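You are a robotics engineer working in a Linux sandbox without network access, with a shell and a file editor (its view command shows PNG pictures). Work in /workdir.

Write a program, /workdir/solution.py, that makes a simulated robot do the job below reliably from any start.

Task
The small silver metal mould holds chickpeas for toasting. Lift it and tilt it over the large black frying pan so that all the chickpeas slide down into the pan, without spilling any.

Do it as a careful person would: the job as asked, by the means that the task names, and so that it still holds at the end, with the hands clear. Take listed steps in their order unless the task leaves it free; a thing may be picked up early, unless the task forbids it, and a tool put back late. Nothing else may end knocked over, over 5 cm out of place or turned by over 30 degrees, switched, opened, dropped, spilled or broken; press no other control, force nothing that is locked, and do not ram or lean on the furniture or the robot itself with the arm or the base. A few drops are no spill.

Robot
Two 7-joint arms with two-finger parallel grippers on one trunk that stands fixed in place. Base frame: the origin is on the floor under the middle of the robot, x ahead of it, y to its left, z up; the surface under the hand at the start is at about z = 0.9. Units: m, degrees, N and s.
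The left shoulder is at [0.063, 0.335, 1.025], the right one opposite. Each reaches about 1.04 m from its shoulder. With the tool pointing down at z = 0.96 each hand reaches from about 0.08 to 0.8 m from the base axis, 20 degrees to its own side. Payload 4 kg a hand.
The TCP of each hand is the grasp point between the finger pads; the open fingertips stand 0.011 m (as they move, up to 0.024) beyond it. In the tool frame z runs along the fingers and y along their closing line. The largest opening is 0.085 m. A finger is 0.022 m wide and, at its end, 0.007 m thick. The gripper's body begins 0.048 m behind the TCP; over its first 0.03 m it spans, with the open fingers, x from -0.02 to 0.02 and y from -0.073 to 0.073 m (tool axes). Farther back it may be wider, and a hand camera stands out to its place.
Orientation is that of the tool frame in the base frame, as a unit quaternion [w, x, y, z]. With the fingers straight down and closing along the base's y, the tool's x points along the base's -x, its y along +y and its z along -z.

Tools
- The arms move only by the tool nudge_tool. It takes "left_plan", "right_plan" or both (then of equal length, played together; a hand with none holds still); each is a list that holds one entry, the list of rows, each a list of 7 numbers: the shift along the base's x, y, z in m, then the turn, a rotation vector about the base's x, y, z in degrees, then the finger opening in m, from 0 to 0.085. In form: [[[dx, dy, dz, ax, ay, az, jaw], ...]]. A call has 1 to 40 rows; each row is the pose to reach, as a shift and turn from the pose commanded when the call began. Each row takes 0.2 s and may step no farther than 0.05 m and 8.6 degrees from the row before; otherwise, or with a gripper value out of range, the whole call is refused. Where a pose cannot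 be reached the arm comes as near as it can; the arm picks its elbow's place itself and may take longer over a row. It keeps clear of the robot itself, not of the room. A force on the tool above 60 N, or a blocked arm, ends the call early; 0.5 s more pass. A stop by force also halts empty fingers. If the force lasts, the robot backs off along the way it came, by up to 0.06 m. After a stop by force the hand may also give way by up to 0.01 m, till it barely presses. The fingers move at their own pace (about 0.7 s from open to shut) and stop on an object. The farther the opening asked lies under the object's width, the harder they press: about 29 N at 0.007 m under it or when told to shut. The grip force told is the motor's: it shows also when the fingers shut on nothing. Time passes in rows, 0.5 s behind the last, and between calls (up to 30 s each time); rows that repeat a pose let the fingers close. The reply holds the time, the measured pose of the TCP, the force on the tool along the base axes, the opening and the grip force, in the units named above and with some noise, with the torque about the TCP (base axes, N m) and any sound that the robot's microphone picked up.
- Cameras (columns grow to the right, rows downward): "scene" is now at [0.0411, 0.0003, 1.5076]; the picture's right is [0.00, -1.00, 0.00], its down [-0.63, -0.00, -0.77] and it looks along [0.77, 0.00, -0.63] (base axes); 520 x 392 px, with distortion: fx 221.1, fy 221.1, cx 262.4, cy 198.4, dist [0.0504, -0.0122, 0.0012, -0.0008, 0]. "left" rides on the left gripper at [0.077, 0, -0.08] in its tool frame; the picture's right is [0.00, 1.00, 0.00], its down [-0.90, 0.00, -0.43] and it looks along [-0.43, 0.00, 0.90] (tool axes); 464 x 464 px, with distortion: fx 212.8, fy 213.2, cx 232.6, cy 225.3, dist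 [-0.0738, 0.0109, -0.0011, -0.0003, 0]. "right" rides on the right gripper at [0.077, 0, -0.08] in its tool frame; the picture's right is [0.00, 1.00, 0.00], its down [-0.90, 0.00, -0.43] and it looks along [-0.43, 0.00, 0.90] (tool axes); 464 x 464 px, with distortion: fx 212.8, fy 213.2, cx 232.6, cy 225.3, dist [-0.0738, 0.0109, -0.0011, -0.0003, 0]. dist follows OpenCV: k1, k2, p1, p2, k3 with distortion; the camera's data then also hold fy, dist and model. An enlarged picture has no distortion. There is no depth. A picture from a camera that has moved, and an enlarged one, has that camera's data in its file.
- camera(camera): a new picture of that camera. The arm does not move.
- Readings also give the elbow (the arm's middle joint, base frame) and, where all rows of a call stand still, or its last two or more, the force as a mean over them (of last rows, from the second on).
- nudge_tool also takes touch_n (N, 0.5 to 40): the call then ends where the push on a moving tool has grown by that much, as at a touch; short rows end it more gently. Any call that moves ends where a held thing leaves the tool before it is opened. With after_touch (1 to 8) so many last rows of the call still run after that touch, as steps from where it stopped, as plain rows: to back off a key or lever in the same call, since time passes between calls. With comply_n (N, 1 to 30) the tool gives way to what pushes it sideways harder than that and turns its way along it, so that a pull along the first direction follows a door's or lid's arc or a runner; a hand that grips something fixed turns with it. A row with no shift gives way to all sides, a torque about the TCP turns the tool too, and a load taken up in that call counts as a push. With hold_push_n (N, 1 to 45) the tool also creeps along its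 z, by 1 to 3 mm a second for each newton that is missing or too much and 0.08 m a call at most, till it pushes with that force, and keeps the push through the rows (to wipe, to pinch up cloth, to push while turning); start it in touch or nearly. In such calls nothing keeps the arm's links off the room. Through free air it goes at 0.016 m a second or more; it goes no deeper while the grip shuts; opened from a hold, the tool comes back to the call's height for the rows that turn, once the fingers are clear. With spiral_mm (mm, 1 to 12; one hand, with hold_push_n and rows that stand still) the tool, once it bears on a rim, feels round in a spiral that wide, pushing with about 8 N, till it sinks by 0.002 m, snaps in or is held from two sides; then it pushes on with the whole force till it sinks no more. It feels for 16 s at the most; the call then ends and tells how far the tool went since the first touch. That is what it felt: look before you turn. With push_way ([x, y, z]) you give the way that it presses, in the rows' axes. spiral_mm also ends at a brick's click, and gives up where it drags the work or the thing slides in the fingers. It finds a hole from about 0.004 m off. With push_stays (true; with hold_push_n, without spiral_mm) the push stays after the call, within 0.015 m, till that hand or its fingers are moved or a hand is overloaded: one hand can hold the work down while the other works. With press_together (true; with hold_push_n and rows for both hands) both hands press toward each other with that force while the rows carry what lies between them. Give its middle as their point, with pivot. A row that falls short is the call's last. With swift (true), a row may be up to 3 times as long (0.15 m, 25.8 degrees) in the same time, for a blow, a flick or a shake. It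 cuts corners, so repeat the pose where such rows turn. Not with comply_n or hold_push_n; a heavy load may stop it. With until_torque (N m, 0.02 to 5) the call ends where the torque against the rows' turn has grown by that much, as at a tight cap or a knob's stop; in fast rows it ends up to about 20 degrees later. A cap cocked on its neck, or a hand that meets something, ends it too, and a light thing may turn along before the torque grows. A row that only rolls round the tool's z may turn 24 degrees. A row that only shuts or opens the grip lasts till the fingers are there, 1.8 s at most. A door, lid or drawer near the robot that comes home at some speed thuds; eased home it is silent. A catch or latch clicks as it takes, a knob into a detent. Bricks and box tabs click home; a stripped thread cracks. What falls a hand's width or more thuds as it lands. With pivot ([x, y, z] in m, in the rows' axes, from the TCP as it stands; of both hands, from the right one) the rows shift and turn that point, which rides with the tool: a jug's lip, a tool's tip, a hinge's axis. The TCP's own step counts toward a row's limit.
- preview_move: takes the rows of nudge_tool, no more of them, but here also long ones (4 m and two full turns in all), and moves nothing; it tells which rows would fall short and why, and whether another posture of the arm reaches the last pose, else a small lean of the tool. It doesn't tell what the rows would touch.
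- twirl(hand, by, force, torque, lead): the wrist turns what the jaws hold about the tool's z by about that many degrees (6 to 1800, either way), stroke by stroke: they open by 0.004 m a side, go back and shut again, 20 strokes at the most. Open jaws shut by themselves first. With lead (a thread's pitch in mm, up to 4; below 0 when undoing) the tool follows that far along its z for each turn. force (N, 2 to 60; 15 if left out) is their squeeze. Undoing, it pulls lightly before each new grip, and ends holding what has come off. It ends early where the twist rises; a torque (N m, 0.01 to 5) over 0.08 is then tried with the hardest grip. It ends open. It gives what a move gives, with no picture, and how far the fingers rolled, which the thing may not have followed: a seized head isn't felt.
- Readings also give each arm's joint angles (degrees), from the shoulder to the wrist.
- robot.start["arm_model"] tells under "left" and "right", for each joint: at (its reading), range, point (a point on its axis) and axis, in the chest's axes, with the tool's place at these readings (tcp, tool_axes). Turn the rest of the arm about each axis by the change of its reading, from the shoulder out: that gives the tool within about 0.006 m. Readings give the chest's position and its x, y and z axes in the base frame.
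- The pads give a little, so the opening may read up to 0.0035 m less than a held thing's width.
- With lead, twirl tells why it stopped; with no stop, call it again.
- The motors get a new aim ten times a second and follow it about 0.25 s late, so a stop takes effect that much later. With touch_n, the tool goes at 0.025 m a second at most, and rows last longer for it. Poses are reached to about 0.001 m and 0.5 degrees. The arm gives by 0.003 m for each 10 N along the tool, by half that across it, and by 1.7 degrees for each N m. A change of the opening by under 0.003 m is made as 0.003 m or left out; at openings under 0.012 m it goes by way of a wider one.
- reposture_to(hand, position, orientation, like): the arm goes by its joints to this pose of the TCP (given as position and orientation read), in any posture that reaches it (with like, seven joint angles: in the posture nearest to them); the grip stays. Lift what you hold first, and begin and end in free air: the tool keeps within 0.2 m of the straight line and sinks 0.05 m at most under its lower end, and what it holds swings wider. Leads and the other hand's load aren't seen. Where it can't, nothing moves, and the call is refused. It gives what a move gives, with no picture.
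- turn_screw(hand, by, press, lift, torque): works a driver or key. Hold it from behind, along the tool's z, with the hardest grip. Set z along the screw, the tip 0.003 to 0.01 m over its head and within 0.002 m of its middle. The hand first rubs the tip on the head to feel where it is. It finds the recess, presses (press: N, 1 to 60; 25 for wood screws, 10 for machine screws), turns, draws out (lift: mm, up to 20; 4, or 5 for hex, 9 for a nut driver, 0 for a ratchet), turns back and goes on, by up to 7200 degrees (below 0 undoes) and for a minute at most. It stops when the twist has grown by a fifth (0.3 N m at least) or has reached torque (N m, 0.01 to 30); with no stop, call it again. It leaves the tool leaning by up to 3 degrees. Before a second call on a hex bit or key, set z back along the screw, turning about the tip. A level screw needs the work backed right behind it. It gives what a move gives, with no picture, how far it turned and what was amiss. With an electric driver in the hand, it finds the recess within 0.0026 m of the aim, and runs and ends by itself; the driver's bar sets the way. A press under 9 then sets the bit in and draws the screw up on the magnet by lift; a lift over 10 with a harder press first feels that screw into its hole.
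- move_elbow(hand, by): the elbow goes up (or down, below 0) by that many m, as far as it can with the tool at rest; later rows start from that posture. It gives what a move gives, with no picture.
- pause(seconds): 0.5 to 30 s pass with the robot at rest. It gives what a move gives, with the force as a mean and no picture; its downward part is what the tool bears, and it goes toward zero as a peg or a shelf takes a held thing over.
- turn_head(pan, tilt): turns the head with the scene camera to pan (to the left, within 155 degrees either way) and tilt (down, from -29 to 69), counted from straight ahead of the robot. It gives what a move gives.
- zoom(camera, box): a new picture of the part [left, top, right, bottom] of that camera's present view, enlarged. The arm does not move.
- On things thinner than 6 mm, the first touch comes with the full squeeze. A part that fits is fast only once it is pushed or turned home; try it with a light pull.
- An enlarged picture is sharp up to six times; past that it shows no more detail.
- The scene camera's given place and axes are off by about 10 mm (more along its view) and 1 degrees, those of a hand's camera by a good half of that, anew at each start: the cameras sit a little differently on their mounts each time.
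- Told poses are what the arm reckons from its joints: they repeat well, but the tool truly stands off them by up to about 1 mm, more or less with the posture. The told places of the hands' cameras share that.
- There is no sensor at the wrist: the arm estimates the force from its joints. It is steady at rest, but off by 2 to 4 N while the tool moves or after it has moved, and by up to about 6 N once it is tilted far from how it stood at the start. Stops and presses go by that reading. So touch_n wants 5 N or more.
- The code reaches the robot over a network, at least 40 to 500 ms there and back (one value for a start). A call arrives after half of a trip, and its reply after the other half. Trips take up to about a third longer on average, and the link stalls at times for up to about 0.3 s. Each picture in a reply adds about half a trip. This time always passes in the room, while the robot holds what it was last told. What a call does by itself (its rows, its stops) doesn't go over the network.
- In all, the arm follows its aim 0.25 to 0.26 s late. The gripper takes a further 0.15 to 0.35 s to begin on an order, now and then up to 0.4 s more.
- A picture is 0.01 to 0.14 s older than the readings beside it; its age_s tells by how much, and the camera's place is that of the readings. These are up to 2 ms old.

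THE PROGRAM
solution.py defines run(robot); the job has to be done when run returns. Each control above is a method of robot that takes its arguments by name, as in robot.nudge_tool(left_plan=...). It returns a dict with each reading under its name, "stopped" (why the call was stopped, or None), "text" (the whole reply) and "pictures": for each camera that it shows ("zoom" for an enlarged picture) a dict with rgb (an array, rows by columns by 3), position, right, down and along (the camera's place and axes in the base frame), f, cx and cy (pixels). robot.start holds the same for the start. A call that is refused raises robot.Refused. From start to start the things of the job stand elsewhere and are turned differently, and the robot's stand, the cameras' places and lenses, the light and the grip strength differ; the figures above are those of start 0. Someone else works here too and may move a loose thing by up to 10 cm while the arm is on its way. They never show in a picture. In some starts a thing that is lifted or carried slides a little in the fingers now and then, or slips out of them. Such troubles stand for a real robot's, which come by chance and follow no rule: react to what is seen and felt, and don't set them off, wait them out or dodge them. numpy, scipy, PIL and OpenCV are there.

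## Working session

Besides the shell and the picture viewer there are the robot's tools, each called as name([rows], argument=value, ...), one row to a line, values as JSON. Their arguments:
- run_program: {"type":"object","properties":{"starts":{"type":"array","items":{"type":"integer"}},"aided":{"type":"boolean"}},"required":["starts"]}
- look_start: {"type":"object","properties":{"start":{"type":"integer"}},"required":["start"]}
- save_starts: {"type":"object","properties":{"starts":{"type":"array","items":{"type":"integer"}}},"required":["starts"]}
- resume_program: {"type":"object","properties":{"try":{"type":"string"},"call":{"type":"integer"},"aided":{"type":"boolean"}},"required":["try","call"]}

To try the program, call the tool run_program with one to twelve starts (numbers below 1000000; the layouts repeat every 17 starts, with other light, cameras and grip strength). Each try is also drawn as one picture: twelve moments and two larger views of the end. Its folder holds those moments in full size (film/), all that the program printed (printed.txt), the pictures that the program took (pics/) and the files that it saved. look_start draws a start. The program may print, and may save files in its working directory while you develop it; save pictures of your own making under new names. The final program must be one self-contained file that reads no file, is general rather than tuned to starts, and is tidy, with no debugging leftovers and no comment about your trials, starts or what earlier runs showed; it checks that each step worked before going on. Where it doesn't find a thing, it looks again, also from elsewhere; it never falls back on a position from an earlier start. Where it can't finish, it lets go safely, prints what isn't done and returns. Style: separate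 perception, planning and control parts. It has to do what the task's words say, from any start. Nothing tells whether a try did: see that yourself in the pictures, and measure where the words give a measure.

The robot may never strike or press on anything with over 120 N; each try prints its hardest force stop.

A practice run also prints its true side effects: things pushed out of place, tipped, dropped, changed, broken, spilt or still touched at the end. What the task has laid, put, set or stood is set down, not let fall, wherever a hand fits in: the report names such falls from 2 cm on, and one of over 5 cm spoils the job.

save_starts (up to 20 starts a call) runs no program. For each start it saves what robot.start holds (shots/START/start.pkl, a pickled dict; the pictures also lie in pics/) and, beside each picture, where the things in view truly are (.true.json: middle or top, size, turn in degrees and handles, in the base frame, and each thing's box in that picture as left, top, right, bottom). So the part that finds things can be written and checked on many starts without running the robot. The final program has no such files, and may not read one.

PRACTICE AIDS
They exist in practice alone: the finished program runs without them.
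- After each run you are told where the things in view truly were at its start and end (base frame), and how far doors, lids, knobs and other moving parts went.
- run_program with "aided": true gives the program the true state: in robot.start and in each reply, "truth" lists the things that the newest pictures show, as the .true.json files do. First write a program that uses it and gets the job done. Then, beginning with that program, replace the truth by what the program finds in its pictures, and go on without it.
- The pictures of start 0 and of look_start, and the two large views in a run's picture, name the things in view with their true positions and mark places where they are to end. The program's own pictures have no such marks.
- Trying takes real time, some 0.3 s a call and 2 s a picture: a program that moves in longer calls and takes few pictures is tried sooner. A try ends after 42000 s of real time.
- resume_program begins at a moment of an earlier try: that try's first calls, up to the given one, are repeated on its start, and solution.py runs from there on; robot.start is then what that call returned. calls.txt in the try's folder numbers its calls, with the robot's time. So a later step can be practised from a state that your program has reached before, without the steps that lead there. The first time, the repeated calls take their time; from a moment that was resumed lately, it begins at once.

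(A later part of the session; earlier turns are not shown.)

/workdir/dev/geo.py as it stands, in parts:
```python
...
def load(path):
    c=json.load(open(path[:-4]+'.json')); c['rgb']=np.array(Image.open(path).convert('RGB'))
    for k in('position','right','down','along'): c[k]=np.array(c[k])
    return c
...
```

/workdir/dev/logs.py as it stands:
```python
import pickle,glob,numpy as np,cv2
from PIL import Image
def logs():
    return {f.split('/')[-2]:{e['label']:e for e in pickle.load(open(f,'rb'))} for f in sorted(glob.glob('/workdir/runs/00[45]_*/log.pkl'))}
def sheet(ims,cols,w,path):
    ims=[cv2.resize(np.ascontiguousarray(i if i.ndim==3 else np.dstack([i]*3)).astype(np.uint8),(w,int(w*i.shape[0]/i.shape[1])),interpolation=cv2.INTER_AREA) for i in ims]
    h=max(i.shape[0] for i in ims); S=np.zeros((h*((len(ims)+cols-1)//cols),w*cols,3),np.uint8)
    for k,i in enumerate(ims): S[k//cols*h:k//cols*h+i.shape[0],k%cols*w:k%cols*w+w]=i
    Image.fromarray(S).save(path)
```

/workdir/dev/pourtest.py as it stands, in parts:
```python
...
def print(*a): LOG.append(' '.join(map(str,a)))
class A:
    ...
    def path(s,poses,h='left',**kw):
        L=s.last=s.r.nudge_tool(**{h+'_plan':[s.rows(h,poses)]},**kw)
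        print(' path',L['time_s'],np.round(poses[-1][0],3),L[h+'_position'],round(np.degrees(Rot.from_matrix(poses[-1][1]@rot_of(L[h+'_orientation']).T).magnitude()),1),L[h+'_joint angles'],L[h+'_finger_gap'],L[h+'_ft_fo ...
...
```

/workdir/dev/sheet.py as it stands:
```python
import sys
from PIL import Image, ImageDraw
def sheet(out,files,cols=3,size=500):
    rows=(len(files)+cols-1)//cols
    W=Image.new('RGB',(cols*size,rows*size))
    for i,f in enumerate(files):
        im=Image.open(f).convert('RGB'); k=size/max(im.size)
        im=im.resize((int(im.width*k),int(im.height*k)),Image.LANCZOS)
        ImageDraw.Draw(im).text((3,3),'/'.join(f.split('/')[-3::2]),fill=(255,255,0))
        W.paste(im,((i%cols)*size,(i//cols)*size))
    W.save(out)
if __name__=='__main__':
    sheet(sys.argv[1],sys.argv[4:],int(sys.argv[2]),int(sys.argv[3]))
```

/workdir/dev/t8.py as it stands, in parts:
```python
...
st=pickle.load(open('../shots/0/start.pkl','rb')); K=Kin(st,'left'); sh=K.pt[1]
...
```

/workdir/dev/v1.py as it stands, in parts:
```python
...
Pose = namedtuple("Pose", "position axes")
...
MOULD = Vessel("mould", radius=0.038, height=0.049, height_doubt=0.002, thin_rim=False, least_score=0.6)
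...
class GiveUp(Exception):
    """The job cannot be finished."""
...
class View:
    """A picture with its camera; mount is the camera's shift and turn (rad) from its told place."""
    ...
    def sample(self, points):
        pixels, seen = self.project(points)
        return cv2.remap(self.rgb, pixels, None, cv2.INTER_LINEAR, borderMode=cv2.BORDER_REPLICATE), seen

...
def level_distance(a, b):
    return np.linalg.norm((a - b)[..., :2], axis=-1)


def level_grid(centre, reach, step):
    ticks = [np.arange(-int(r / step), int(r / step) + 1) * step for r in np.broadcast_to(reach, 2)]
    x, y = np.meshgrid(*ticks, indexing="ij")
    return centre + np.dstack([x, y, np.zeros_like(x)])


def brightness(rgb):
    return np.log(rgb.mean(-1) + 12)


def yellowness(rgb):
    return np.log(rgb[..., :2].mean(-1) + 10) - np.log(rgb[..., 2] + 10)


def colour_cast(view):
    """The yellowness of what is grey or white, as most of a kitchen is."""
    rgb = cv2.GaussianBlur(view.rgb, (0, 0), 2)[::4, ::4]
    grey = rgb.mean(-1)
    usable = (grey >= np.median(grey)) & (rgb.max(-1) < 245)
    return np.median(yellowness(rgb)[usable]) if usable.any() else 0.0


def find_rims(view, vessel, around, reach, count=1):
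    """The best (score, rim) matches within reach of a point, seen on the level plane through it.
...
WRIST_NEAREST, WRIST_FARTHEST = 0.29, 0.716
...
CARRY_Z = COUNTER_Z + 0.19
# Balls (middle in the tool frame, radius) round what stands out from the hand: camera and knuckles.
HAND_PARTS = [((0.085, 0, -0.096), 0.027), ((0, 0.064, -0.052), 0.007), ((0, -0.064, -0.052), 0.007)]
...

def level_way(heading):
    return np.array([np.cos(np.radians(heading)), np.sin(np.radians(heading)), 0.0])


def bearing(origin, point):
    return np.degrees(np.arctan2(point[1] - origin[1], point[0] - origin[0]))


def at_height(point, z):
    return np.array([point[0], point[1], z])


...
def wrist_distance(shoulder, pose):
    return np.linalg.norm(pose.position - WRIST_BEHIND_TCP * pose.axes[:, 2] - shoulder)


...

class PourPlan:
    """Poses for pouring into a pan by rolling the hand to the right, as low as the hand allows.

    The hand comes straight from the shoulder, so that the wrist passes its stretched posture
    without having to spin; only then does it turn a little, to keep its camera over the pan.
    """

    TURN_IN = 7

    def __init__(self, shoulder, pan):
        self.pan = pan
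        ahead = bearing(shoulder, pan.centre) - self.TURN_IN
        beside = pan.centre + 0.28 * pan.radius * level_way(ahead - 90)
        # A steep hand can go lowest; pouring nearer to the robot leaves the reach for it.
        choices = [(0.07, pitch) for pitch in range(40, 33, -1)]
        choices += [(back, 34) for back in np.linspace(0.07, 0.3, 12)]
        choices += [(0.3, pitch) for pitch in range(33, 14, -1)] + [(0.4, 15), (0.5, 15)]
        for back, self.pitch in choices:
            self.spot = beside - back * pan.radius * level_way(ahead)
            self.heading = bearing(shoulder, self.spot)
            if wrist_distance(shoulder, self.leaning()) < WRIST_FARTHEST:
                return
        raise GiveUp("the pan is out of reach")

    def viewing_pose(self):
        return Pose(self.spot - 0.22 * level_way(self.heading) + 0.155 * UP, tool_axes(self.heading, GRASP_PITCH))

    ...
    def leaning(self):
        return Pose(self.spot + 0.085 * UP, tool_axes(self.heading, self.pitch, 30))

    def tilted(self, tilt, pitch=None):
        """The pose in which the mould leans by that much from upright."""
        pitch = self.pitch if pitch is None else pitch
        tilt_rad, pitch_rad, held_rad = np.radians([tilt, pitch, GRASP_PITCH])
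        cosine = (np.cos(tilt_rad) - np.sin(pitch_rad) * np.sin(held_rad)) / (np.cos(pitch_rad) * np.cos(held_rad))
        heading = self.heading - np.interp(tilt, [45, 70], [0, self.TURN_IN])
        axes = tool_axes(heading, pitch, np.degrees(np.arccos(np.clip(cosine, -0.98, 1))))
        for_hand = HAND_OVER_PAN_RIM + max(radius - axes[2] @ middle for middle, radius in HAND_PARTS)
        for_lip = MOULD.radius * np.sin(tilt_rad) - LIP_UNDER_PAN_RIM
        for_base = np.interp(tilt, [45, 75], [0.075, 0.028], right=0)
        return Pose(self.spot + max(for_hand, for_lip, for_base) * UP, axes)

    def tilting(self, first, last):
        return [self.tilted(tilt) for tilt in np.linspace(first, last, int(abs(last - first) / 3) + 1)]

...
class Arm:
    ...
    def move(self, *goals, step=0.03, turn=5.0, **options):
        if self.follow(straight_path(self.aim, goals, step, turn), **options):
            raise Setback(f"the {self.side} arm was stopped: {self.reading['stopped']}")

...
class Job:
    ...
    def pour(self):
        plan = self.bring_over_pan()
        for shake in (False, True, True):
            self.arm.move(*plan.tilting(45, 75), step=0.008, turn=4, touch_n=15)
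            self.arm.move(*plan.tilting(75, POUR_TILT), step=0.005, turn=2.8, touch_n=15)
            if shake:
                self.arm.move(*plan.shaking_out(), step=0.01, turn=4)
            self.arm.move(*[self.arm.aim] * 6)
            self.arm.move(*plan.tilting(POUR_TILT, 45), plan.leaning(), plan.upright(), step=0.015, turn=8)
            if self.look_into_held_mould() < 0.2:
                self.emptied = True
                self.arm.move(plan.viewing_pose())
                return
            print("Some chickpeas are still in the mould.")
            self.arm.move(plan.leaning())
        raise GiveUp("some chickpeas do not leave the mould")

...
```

```bash
cd /workdir && ls runs | tail -2; cat runs/013_start8/printed.txt
```

```text
012_start8
013_start8
Traceback (most recent call last):
  File "solution.py", line 10, in run
    inhand(robot.start)
    ~~~~~~^^^^^^^^^^^^^
  File "solution.py", line 7, in inhand
    w,x,y,z=r['left_orientation']; t=[t for t in r['truth'] if t['name']=='flan mould']
                                                 ~^^^^^^^^^
KeyError: 'truth'
```

resume_program(try="010_start8", call=30, aided=true)

```text
start 8: the program ran to its end; ended at 72 s after 4 calls; force stops 0; side effects: flanera tipped; flanera is still touched; picture: runs/014_start8/film.png
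truly, at the start (base frame, m): flan mould middle [0.33, 0.142, 0.924], turned -46.0 degrees; large frying pan middle [0.737, -0.233, 0.951], turned -98.0 degrees; saucepan middle [0.501, -0.352, 0.967], turned 75.0 degrees; oven function knob middle [0.312, -0.173, 0.8], turned to 0.0 degrees (shut 0.0, open 180.0); oven temperature knob middle [0.312, -0.243, 0.8], turned to 0.0 degrees (shut 0.0, open 275.0); dishwasher half load button middle [0.288, 0.189, 0.783], slid to -0.0 (shut 0.0, open 0.002); dishwasher delay button middle [0.288, 0.226, 0.783], slid to -0.0 (shut 0.0, open 0.002); front left ring knob middle [0.312, -0.323, 0.8], turned to 0.0 degrees (shut 0.0, open 240.0); dishwasher start button middle [0.288, 0.091, 0.783], slid to -0.0 (shut 0.0, open 0.002)
truly, at the end (base frame, m): flan mould middle [0.737, -0.159, 0.991], turned -100.0 degrees; large frying pan middle [0.737, -0.233, 0.951], turned -98.0 degrees; slotted turner middle [0.685, -0.025, 0.951], turned -49.0 degrees; saucepan middle [0.501, -0.352, 0.967], turned 75.0 degrees; sponge middle [0.36, -0.7, 0.916]; front right ring knob middle [0.312, -0.53, 0.8], turned to 0.0 degrees (shut 0.0, open 240.0); microwave door middle [0.478, -0.884, 1.051], turned to 0.0 degrees (shut 0.0, open 100.0); back right ring knob middle [0.312, -0.461, 0.8], turned to 0.0 degrees (shut 0.0, open 240.0); back left ring knob middle [0.312, -0.392, 0.8], turned to 0.0 degrees (shut 0.0, open 240.0); oven function knob middle [0.312, -0.173, 0.8], turned to 0.0 degrees (shut 0.0, open 180.0)
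truly, parts that move: oven function knob turns from 0 (shut) to 180 (open) degrees: 0 at the start, 0 to 0 on the way, 0 at the end; oven temperature knob turns from 0 (shut) to 275 (open) degrees: 0 at the start, 0 to 0 on the way, 0 at the end; dishwasher half load button slides from 0 (shut) to 2 (open) mm: -0 at the start, -0 to -0 on the way, -0 at the end; dishwasher delay button slides from 0 (shut) to 2 (open) mm: -0 at the start, -0 to -0 on the way, -0 at the end; front left ring knob turns from 0 (shut) to 240 (open) degrees: 0 at the start, 0 to 0 on the way, 0 at the end; dishwasher start button slides from 0 (shut) to 2 (open) mm: -0 at the start, -0 to -0 on the way, -0 at the end; front right ring knob turns from 0 (shut) to 240 (open) degrees: 0 at the start, 0 to 0 on the way, 0 at the end; microwave door turns from 0 (shut) to 100 (open) degrees: 0 at the start, 0 to 0 on the way, 0 at the end
0.0756 [0.7166, -0.1636, 0.9845] [-23.6   0.4   2.9] 75
0.0756 [0.716, -0.1641, 0.9818] [-23.2   1.7   2.9] 109
```

```bash
cd /workdir && python dev/sheet.py /tmp/a.png 3 520 runs/014_start8/pics/*_left.png runs/014_start8/pics/*zoom.png
```

```text
(no output)
```

View /tmp/a.png

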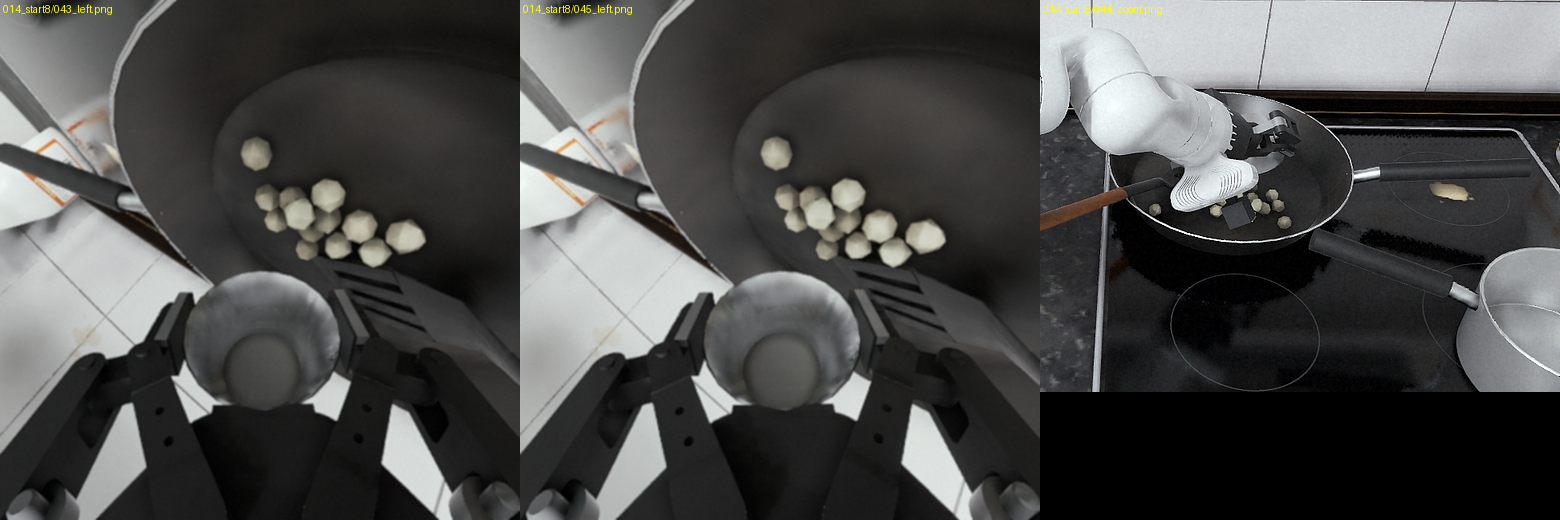

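```bash
cd /workdir && cp dev/v1.py solution.py && cat dev/t8.py && cat dev/ends.py && cat dev/geo.py | head -80 && ls runs
```

```text
import sys,json,glob,pickle,numpy as np
sys.path.insert(0,'/workdir'); sys.dont_write_bytecode=True
from solution import *
from scipy.spatial.transform import Rotation as Rot
exec(open('base.py').read()); exec(open('kin.py').read())
print(np.abs(tool(-30,20,50)-tool_axes(-30,20,50)).max())
st=pickle.load(open('../shots/0/start.pkl','rb')); K=Kin(st,'left'); sh=K.pt[1]
def seg(p,a,b): a=np.array(a);b=np.array(b); t=np.clip((p-a)@(b-a)/((b-a)@(b-a)),0,1); return np.linalg.norm(p-a-t*(b-a))
parts=dict(cam=((.085,0,-.096),.027),kn1=((0,.064,-.055),.014),kn2=((0,-.064,-.055),.014),body=((0,0,-.12),.042),vis1=((.06,.035,-.17),.02),vis2=((.06,-.035,-.17),.02),wr=((0,0,-.2),.045),m=((-.015,0,.004),.04))
for s in range(17):
    T={}
    for f in glob.glob(f'../shots/{s}/**/*.true.json',recursive=True):
        j=json.load(open(f)); j=j if isinstance(j,list) else j.get('things',j)
        for t in j: T[t['name']]=t
    m=np.r_[T['flan mould']['centre'][:2],.949]; pc=np.r_[np.array(T['large frying pan']['centre'][:2])+[.015,.098],.957]
    h=grasp_heading(sh,m); plan=PourPlan(sh,Rim(pc,.148)); o=[]
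    for hh in(h-30,h+20):
        G=[*mould_viewing_poses(m,h),grasp_pose(m,h,.075,.065),grasp_pose(m,h,.075),grasp_pose(m,h),grasp_pose(m,hh),grasp_pose(m,hh,0,.145),plan.viewing_pose(),plan.upright(),plan.leaning(),*plan.tilting(45,122),*plan.shaking_out()[:2],*plan.tilting(122,45),plan.leaning(),plan.upright(),plan.viewing_pose(),grasp_pose(m,hh,0,.14),grasp_pose(m,hh),grasp_pose(m,hh,.03,.07),ready_pose(sh)]
        q=np.array(READY_JOINTS); Q=[]; em=0; cl={}
        for p in straight_path(ready_pose(sh),G,.03,6):
            q,e=K.ik(*p,q,rest=np.zeros(7),it=14); Q.append(q); em=max(em,e)
            for n,(c,r) in parts.items():
                P=p.position+p.axes@c-pc
                for on,d in dict(rim=np.hypot(np.hypot(*P[:2])-.148,P[2]),turn=seg(P,(-.02,.05,-.02),(-.175,.235,.027))-.011,sauce=seg(P,(-.211,-.068,.06),(-.245,-.19,.035))-.013).items():
                    if d-r<cl.get(on,(9,))[0]: cl[on]=(d-r,n)
        o.append((np.array(Q),em,cl))
    Q=np.vstack([x[0] for x in o]); cl={k:min(x[2][k] for x in o) for k in cl}
    if s in(0,4,7,8,9,11,14,16): print(s,'h%.0f b%d'%(h,plan.pitch),((plan.spot-pc)[:2]*1000).round(),'z',[round(plan.tilted(t).position[2]*1000) for t in(90,115,122)],'e%.4f'%max(x[1] for x in o),'j4 %.0f-%.0f j5 %.0f/%.0f j6 %.0f j7 %.0f/%.0f'%(Q[:,3].min(),Q[:,3].max(),Q[:,4].min(),Q[:,4].max(),Q[:,5].min(),Q[:,6].min(),Q[:,6].max()),' '.join('%s:%s%.0f'%(k,v[1],v[0]*1000) for k,v in cl.items()))
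import sys,glob
sys.path.insert(0,'/workdir/dev')
from logs import *
ims=[]
for d in sys.argv[3:]:
    f=sorted(glob.glob(d+'/pics/*_zoom.png'))[-1]; im=np.array(Image.open(f).convert('RGB'))
    im=(255*(im/255.)**.75).astype(np.uint8); cv2.putText(im,d.split('start')[-1],(8,32),0,1.1,(255,0,0),2); ims.append(im)
sheet(ims,int(sys.argv[1]),int(sys.argv[2]),'/tmp/a.png')
import numpy as np, json, cv2, pickle
from PIL import Image
def load(path):
    c=json.load(open(path[:-4]+'.json')); c['rgb']=np.array(Image.open(path).convert('RGB'))
    for k in('position','right','down','along'): c[k]=np.array(c[k])
    return c
def KD(c):
    return np.array([[c['f'],0,c['cx']],[0,c.get('fy',c['f']),c['cy']],[0,0,1.]]), np.array(c.get('dist',np.zeros(5)),float)
def rays(c,uv):
    K,D=KD(c); n=cv2.undistortPoints(np.array(uv,float).reshape(-1,1,2),K,D).reshape(-1,2)
    return n[:,:1]*c['right']+n[:,1:]*c['down']+c['along']
def proj(c,P):
    K,D=KD(c); Q=(np.array(P,float).reshape(-1,3)-c['position'])@np.array([c['right'],c['down'],c['along']]).T
    return cv2.projectPoints(Q,np.zeros(3),np.zeros(3),K,D)[0].reshape(-1,2)
def onplane(c,uv,z):
    r=rays(c,uv); return c['position']+r*((z-c['position'][2])/r[:,2:])
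def tri(obs):
    A=np.zeros((3,3));b=np.zeros(3)
    for c,uv in obs:
        r=rays(c,[uv])[0]; r/=np.linalg.norm(r); M=np.eye(3)-np.outer(r,r); A+=M;b+=M@c['position']
    return np.linalg.solve(A,b)
002_start0
003_start0
004_start1
004_start10
004_start13
004_start14
004_start2
004_start3
004_start4
004_start5
004_start6
004_start7
004_start8
004_start9
005_start10
005_start15
005_start2
005_start5
005_start6
005_start9
006_start0
006_start11
006_start2
006_start5
007_start0
007_start11
007_start2
007_start5
008_start11
008_start2
008_start5
009_start10
009_start9
010_start14
010_start2
010_start8
011_start8
012_start8
013_start8
014_start8
```

```bash
cd /workdir && python - <<'E'
s=open('dev/v1.py').read()
old=s[s.index("# Balls (middle in the tool frame"):s.index("def level_way")]
new='''# Balls (middle in the tool frame, radius) round the camera, knuckles and fingertips, and the held mould's rim.
HAND_PARTS = [((0.085, 0, -0.096), 0.027), ((0, 0.062, -0.054), 0.009), ((0, -0.062, -0.054), 0.009),
              ((0, 0.036, 0.003), 0.013), ((0, -0.036, 0.003), 0.013), ((0, 0, 0), MOULD.radius)]
PAN_DEPTH, PAN_FLOOR_RADIUS = 0.048, 0.118
CLEAR_OF_PAN_WALL, CLEAR_OF_PAN_FLOOR = 0.006, 0.018
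POUR_TILT = 122


'''
s=s.replace(old,new)
old=s[s.index("class PourPlan:"):s.index("    def viewing_pose(self):")]
new='''def lowest_over_pan(pan, point, axes):
    """The lowest height of the TCP above the point at which hand and mould keep clear of pan and chickpeas."""
    heights = []
    for middle, radius in HAND_PARTS:
        offset = axes @ middle
        outermost = level_distance(point + offset, pan.centre) + radius
        below = np.interp(outermost, [PAN_FLOOR_RADIUS, pan.radius], [CLEAR_OF_PAN_FLOOR - PAN_DEPTH, CLEAR_OF_PAN_WALL])
        heights.append(pan.centre[2] + below + radius - offset[2])
    return max(heights)


class PourPlan:
    """Poses for pouring into a pan by rolling the hand to the right, as low as the hand allows.

    The hand comes straight from the shoulder, so that the wrist passes its stretched posture
    without having to spin; only then does it turn a little, to keep its camera over the pan.
    """

    TURN_IN = 7

    def __init__(self, shoulder, pan):
        self.pan = pan
        ahead = bearing(shoulder, pan.centre) - self.TURN_IN
        beside = pan.centre + 0.28 * pan.radius * level_way(ahead - 90)
        # A steep hand can go lowest; pouring nearer to the robot leaves the reach for it.
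        choices = [(0.07, pitch) for pitch in range(44, 33, -1)]
        choices += [(back, 34) for back in np.linspace(0.07, 0.3, 12)]
        choices += [(0.3, pitch) for pitch in range(33, 14, -1)] + [(0.4, 15), (0.5, 15)]
        for back, self.pitch in choices:
            self.spot = beside - back * pan.radius * level_way(ahead)
            self.heading = bearing(shoulder, self.spot)
            if wrist_distance(shoulder, self.leaning()) < WRIST_FARTHEST:
                return
        raise GiveUp("the pan is out of reach")

'''
s=s.replace(old,new)
old=s[s.index("        for_hand = HAND_OVER"):s.index("    def tilting(self")]
new='''        for_base = self.spot[2] + np.interp(tilt, [45, 75], [0.075, 0.012])
        return Pose(at_height(self.spot, max(for_base, lowest_over_pan(self.pan, self.spot, axes))), axes)

'''
s=s.replace(old,new)
open('solution.py','w').write(s)
E
cd dev && sed -i 's/for t in(90,115,122)/for t in(75,90,100,105,110,115,122)/; s/if s in(0,4,7,8,9,11,14,16): print/print/' t8.py && python t8.py
```

```text
2.220446049250313e-16
0 h-68 b37 [-35. -25.] z [970, 970, 969, 969, 976, 983, 993] e0.0107 j4 29-136 j5 -18/145 j6 -113 j7 -105/175 rim:cam5 turn:kn113 sauce:cam29
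1 h-51 b44 [-34. -25.] z [969, 969, 969, 969, 969, 976, 983] e0.0163 j4 45-140 j5 -17/142 j6 -110 j7 -111/175 rim:cam6 turn:kn115 sauce:cam30
2 h-50 b44 [-35. -24.] z [969, 969, 969, 969, 969, 976, 983] e0.0210 j4 33-137 j5 -14/140 j6 -106 j7 -118/175 rim:cam6 turn:kn113 sauce:cam33
3 h-84 b37 [-35. -25.] z [970, 970, 969, 969, 976, 983, 993] e0.0107 j4 29-135 j5 -18/145 j6 -112 j7 -106/175 rim:cam5 turn:kn113 sauce:cam29
4 h-77 b40 [-36. -22.] z [969, 969, 969, 969, 973, 980, 990] e0.0125 j4 28-140 j5 -15/134 j6 -89 j7 -143/175 rim:cam6 turn:kn17 sauce:cam35
5 h-60 b44 [-35. -24.] z [969, 969, 969, 969, 969, 976, 983] e0.0210 j4 33-137 j5 -14/142 j6 -110 j7 -112/175 rim:cam6 turn:kn113 sauce:cam33
6 h-61 b44 [-36. -23.] z [969, 969, 969, 969, 969, 976, 983] e0.0147 j4 50-137 j5 -18/135 j6 -94 j7 -135/175 rim:cam6 turn:kn111 sauce:cam35
7 h-44 b44 [-35. -24.] z [969, 969, 969, 969, 969, 976, 983] e0.0210 j4 33-130 j5 -14/137 j6 -81 j7 -162/175 rim:cam6 turn:kn113 sauce:cam33
8 h-111 b44 [-35. -24.] z [969, 969, 969, 969, 969, 976, 983] e0.0119 j4 60-137 j5 -22/149 j6 -116 j7 -96/175 rim:cam6 turn:kn113 sauce:cam32
9 h-70 b44 [-34. -25.] z [969, 969, 969, 969, 969, 976, 983] e0.0163 j4 45-141 j5 -17/149 j6 -116 j7 -97/175 rim:cam6 turn:kn115 sauce:cam30
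10 h-38 b37 [-35. -25.] z [970, 970, 969, 969, 976, 983, 993] e0.0107 j4 29-124 j5 -18/141 j6 -81 j7 -167/175 rim:cam5 turn:kn113 sauce:cam29
11 h-50 b44 [-35. -24.] z [969, 969, 969, 969, 969, 976, 983] e0.0210 j4 33-139 j5 -14/134 j6 -82 j7 -155/175 rim:cam6 turn:kn113 sauce:cam33
12 h-98 b44 [-35. -24.] z [969, 969, 969, 969, 969, 976, 983] e0.0210 j4 33-136 j5 -14/149 j6 -116 j7 -96/175 rim:cam6 turn:kn113 sauce:cam33
13 h-92 b40 [-36. -22.] z [969, 969, 969, 969, 973, 980, 990] e0.0125 j4 28-137 j5 -15/151 j6 -116 j7 -94/175 rim:cam6 turn:kn17 sauce:cam35
14 h-47 b34 [-45. -15.] z [971, 971, 969, 972, 979, 986, 996] e0.0136 j4 27-135 j5 -21/135 j6 -82 j7 -158/175 rim:cam7 turn:kn111 sauce:cam31
15 h-33 b44 [-35. -24.] z [969, 969, 969, 969, 969, 976, 983] e0.0210 j4 33-131 j5 -14/136 j6 -81 j7 -160/175 rim:cam6 turn:kn113 sauce:cam33
16 h-32 b37 [-35. -25.] z [970, 970, 969, 969, 976, 983, 993] e0.0107 j4 29-136 j5 -18/134 j6 -82 j7 -157/175 rim:cam5 turn:kn113 sauce:cam29
```

```bash
cd /workdir && python - <<'E'
s=open('solution.py').read()
s=s.replace("range(44, 33, -1)","range(40, 33, -1)")
s=s.replace('''            self.arm.move(*plan.tilting(75, POUR_TILT), step=0.005, turn=2.8, touch_n=15)
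''','''            self.arm.move(*plan.tilting(75, 114), step=0.005, turn=1.1, touch_n=15)
            self.arm.move(*plan.tilting(114, POUR_TILT), step=0.005, turn=2.8, touch_n=15)
''')
open('solution.py','w').write(s)
E
cd dev && python t8.py | sed -n '1,3p;6p;16p'
cat > spread.py <<'E'
import sys,glob,json,re,numpy as np,cv2
sys.path.insert(0,'/workdir'); sys.path.insert(0,'/workdir/dev'); sys.dont_write_bytecode=True
import v1 as S
from geo import load
from logs import sheet
ims=[];st=[]
for d in sorted(sys.argv[1:],key=lambda d:(d.split('_start')[0],int(d.split('_start')[1]))):
    best=None
    for f in sorted(glob.glob(d+'/pics/*_zoom.png'))[::-1][:1]:
        v=S.View(load(f)); ray=v.axes[2]+((v.size/2-v.middle)/v.focal)@v.axes[:2]; c=v.position+ray*(.957-v.position[2])/ray[2]
        best=v,S.find_rims(v,S.PAN,c,.1)[0][1]
    v,pan=best; c=S.at_height(pan.centre,.917); step=.001
    g=S.level_grid(c,.2,step); rgb,seen=v.sample(g); b=cv2.GaussianBlur(rgb,(0,0),2)
    r=S.level_distance(g,c); br=S.brightness(b); y=S.yellowness(b)-S.colour_cast(v)
    m=(br>np.median(br[r<.1])+.45)&(y>.04)&(r<.135)
    m=cv2.morphologyEx(m.astype(np.uint8),cv2.MORPH_OPEN,np.ones((7,7)))>0
    P=(g[m]-c)[:,:2]
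    if len(P):
        mid=np.median(P,0); dd=np.linalg.norm(P-mid,axis=1)
        print(d,'n%.1f mid %s max %.0f far %.1f'%(m.sum()/330,(mid*1000).round(),np.sort(dd)[-min(60,len(dd))]*1000,(dd>.06).sum()/300)); st.append((np.sort(dd)[-min(60,len(dd))],(dd>.06).sum()/300))
    im=(255*(v.rgb/255.)**.75).astype(np.uint8).copy(); cv2.putText(im,d.split('start')[-1],(8,32),0,1.1,(255,0,0),2); ims.append(im)
print('mean max %.0f mm, far %.2f'%(np.mean(st,0)[0]*1000,np.mean(st,0)[1]))
sheet(ims,4,400,'/tmp/a.png')
E
python spread.py ../runs/010_start*
```

```text
2.220446049250313e-16
0 h-68 b37 [-35. -25.] z [970, 970, 969, 969, 976, 983, 993] e0.0107 j4 29-136 j5 -18/145 j6 -113 j7 -105/175 rim:cam5 turn:kn113 sauce:cam29
1 h-51 b40 [-34. -25.] z [969, 969, 969, 969, 973, 980, 990] e0.0078 j4 53-140 j5 -25/142 j6 -110 j7 -111/175 rim:cam6 turn:kn113 sauce:cam29
4 h-77 b40 [-36. -22.] z [969, 969, 969, 969, 973, 980, 990] e0.0125 j4 28-140 j5 -15/134 j6 -89 j7 -143/175 rim:cam6 turn:kn17 sauce:cam35
14 h-47 b34 [-45. -15.] z [971, 971, 969, 972, 979, 986, 996] e0.0136 j4 27-135 j5 -21/135 j6 -82 j7 -158/175 rim:cam7 turn:kn111 sauce:cam31
../runs/010_start2 n13.0 mid [-46. -11.] max 141 far 3.3
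../runs/010_start8 n11.7 mid [-50. -32.] max 60 far 0.2
../runs/010_start14 n12.4 mid [-52. -11.] max 148 far 4.1
mean max 116 mm, far 2.55
```

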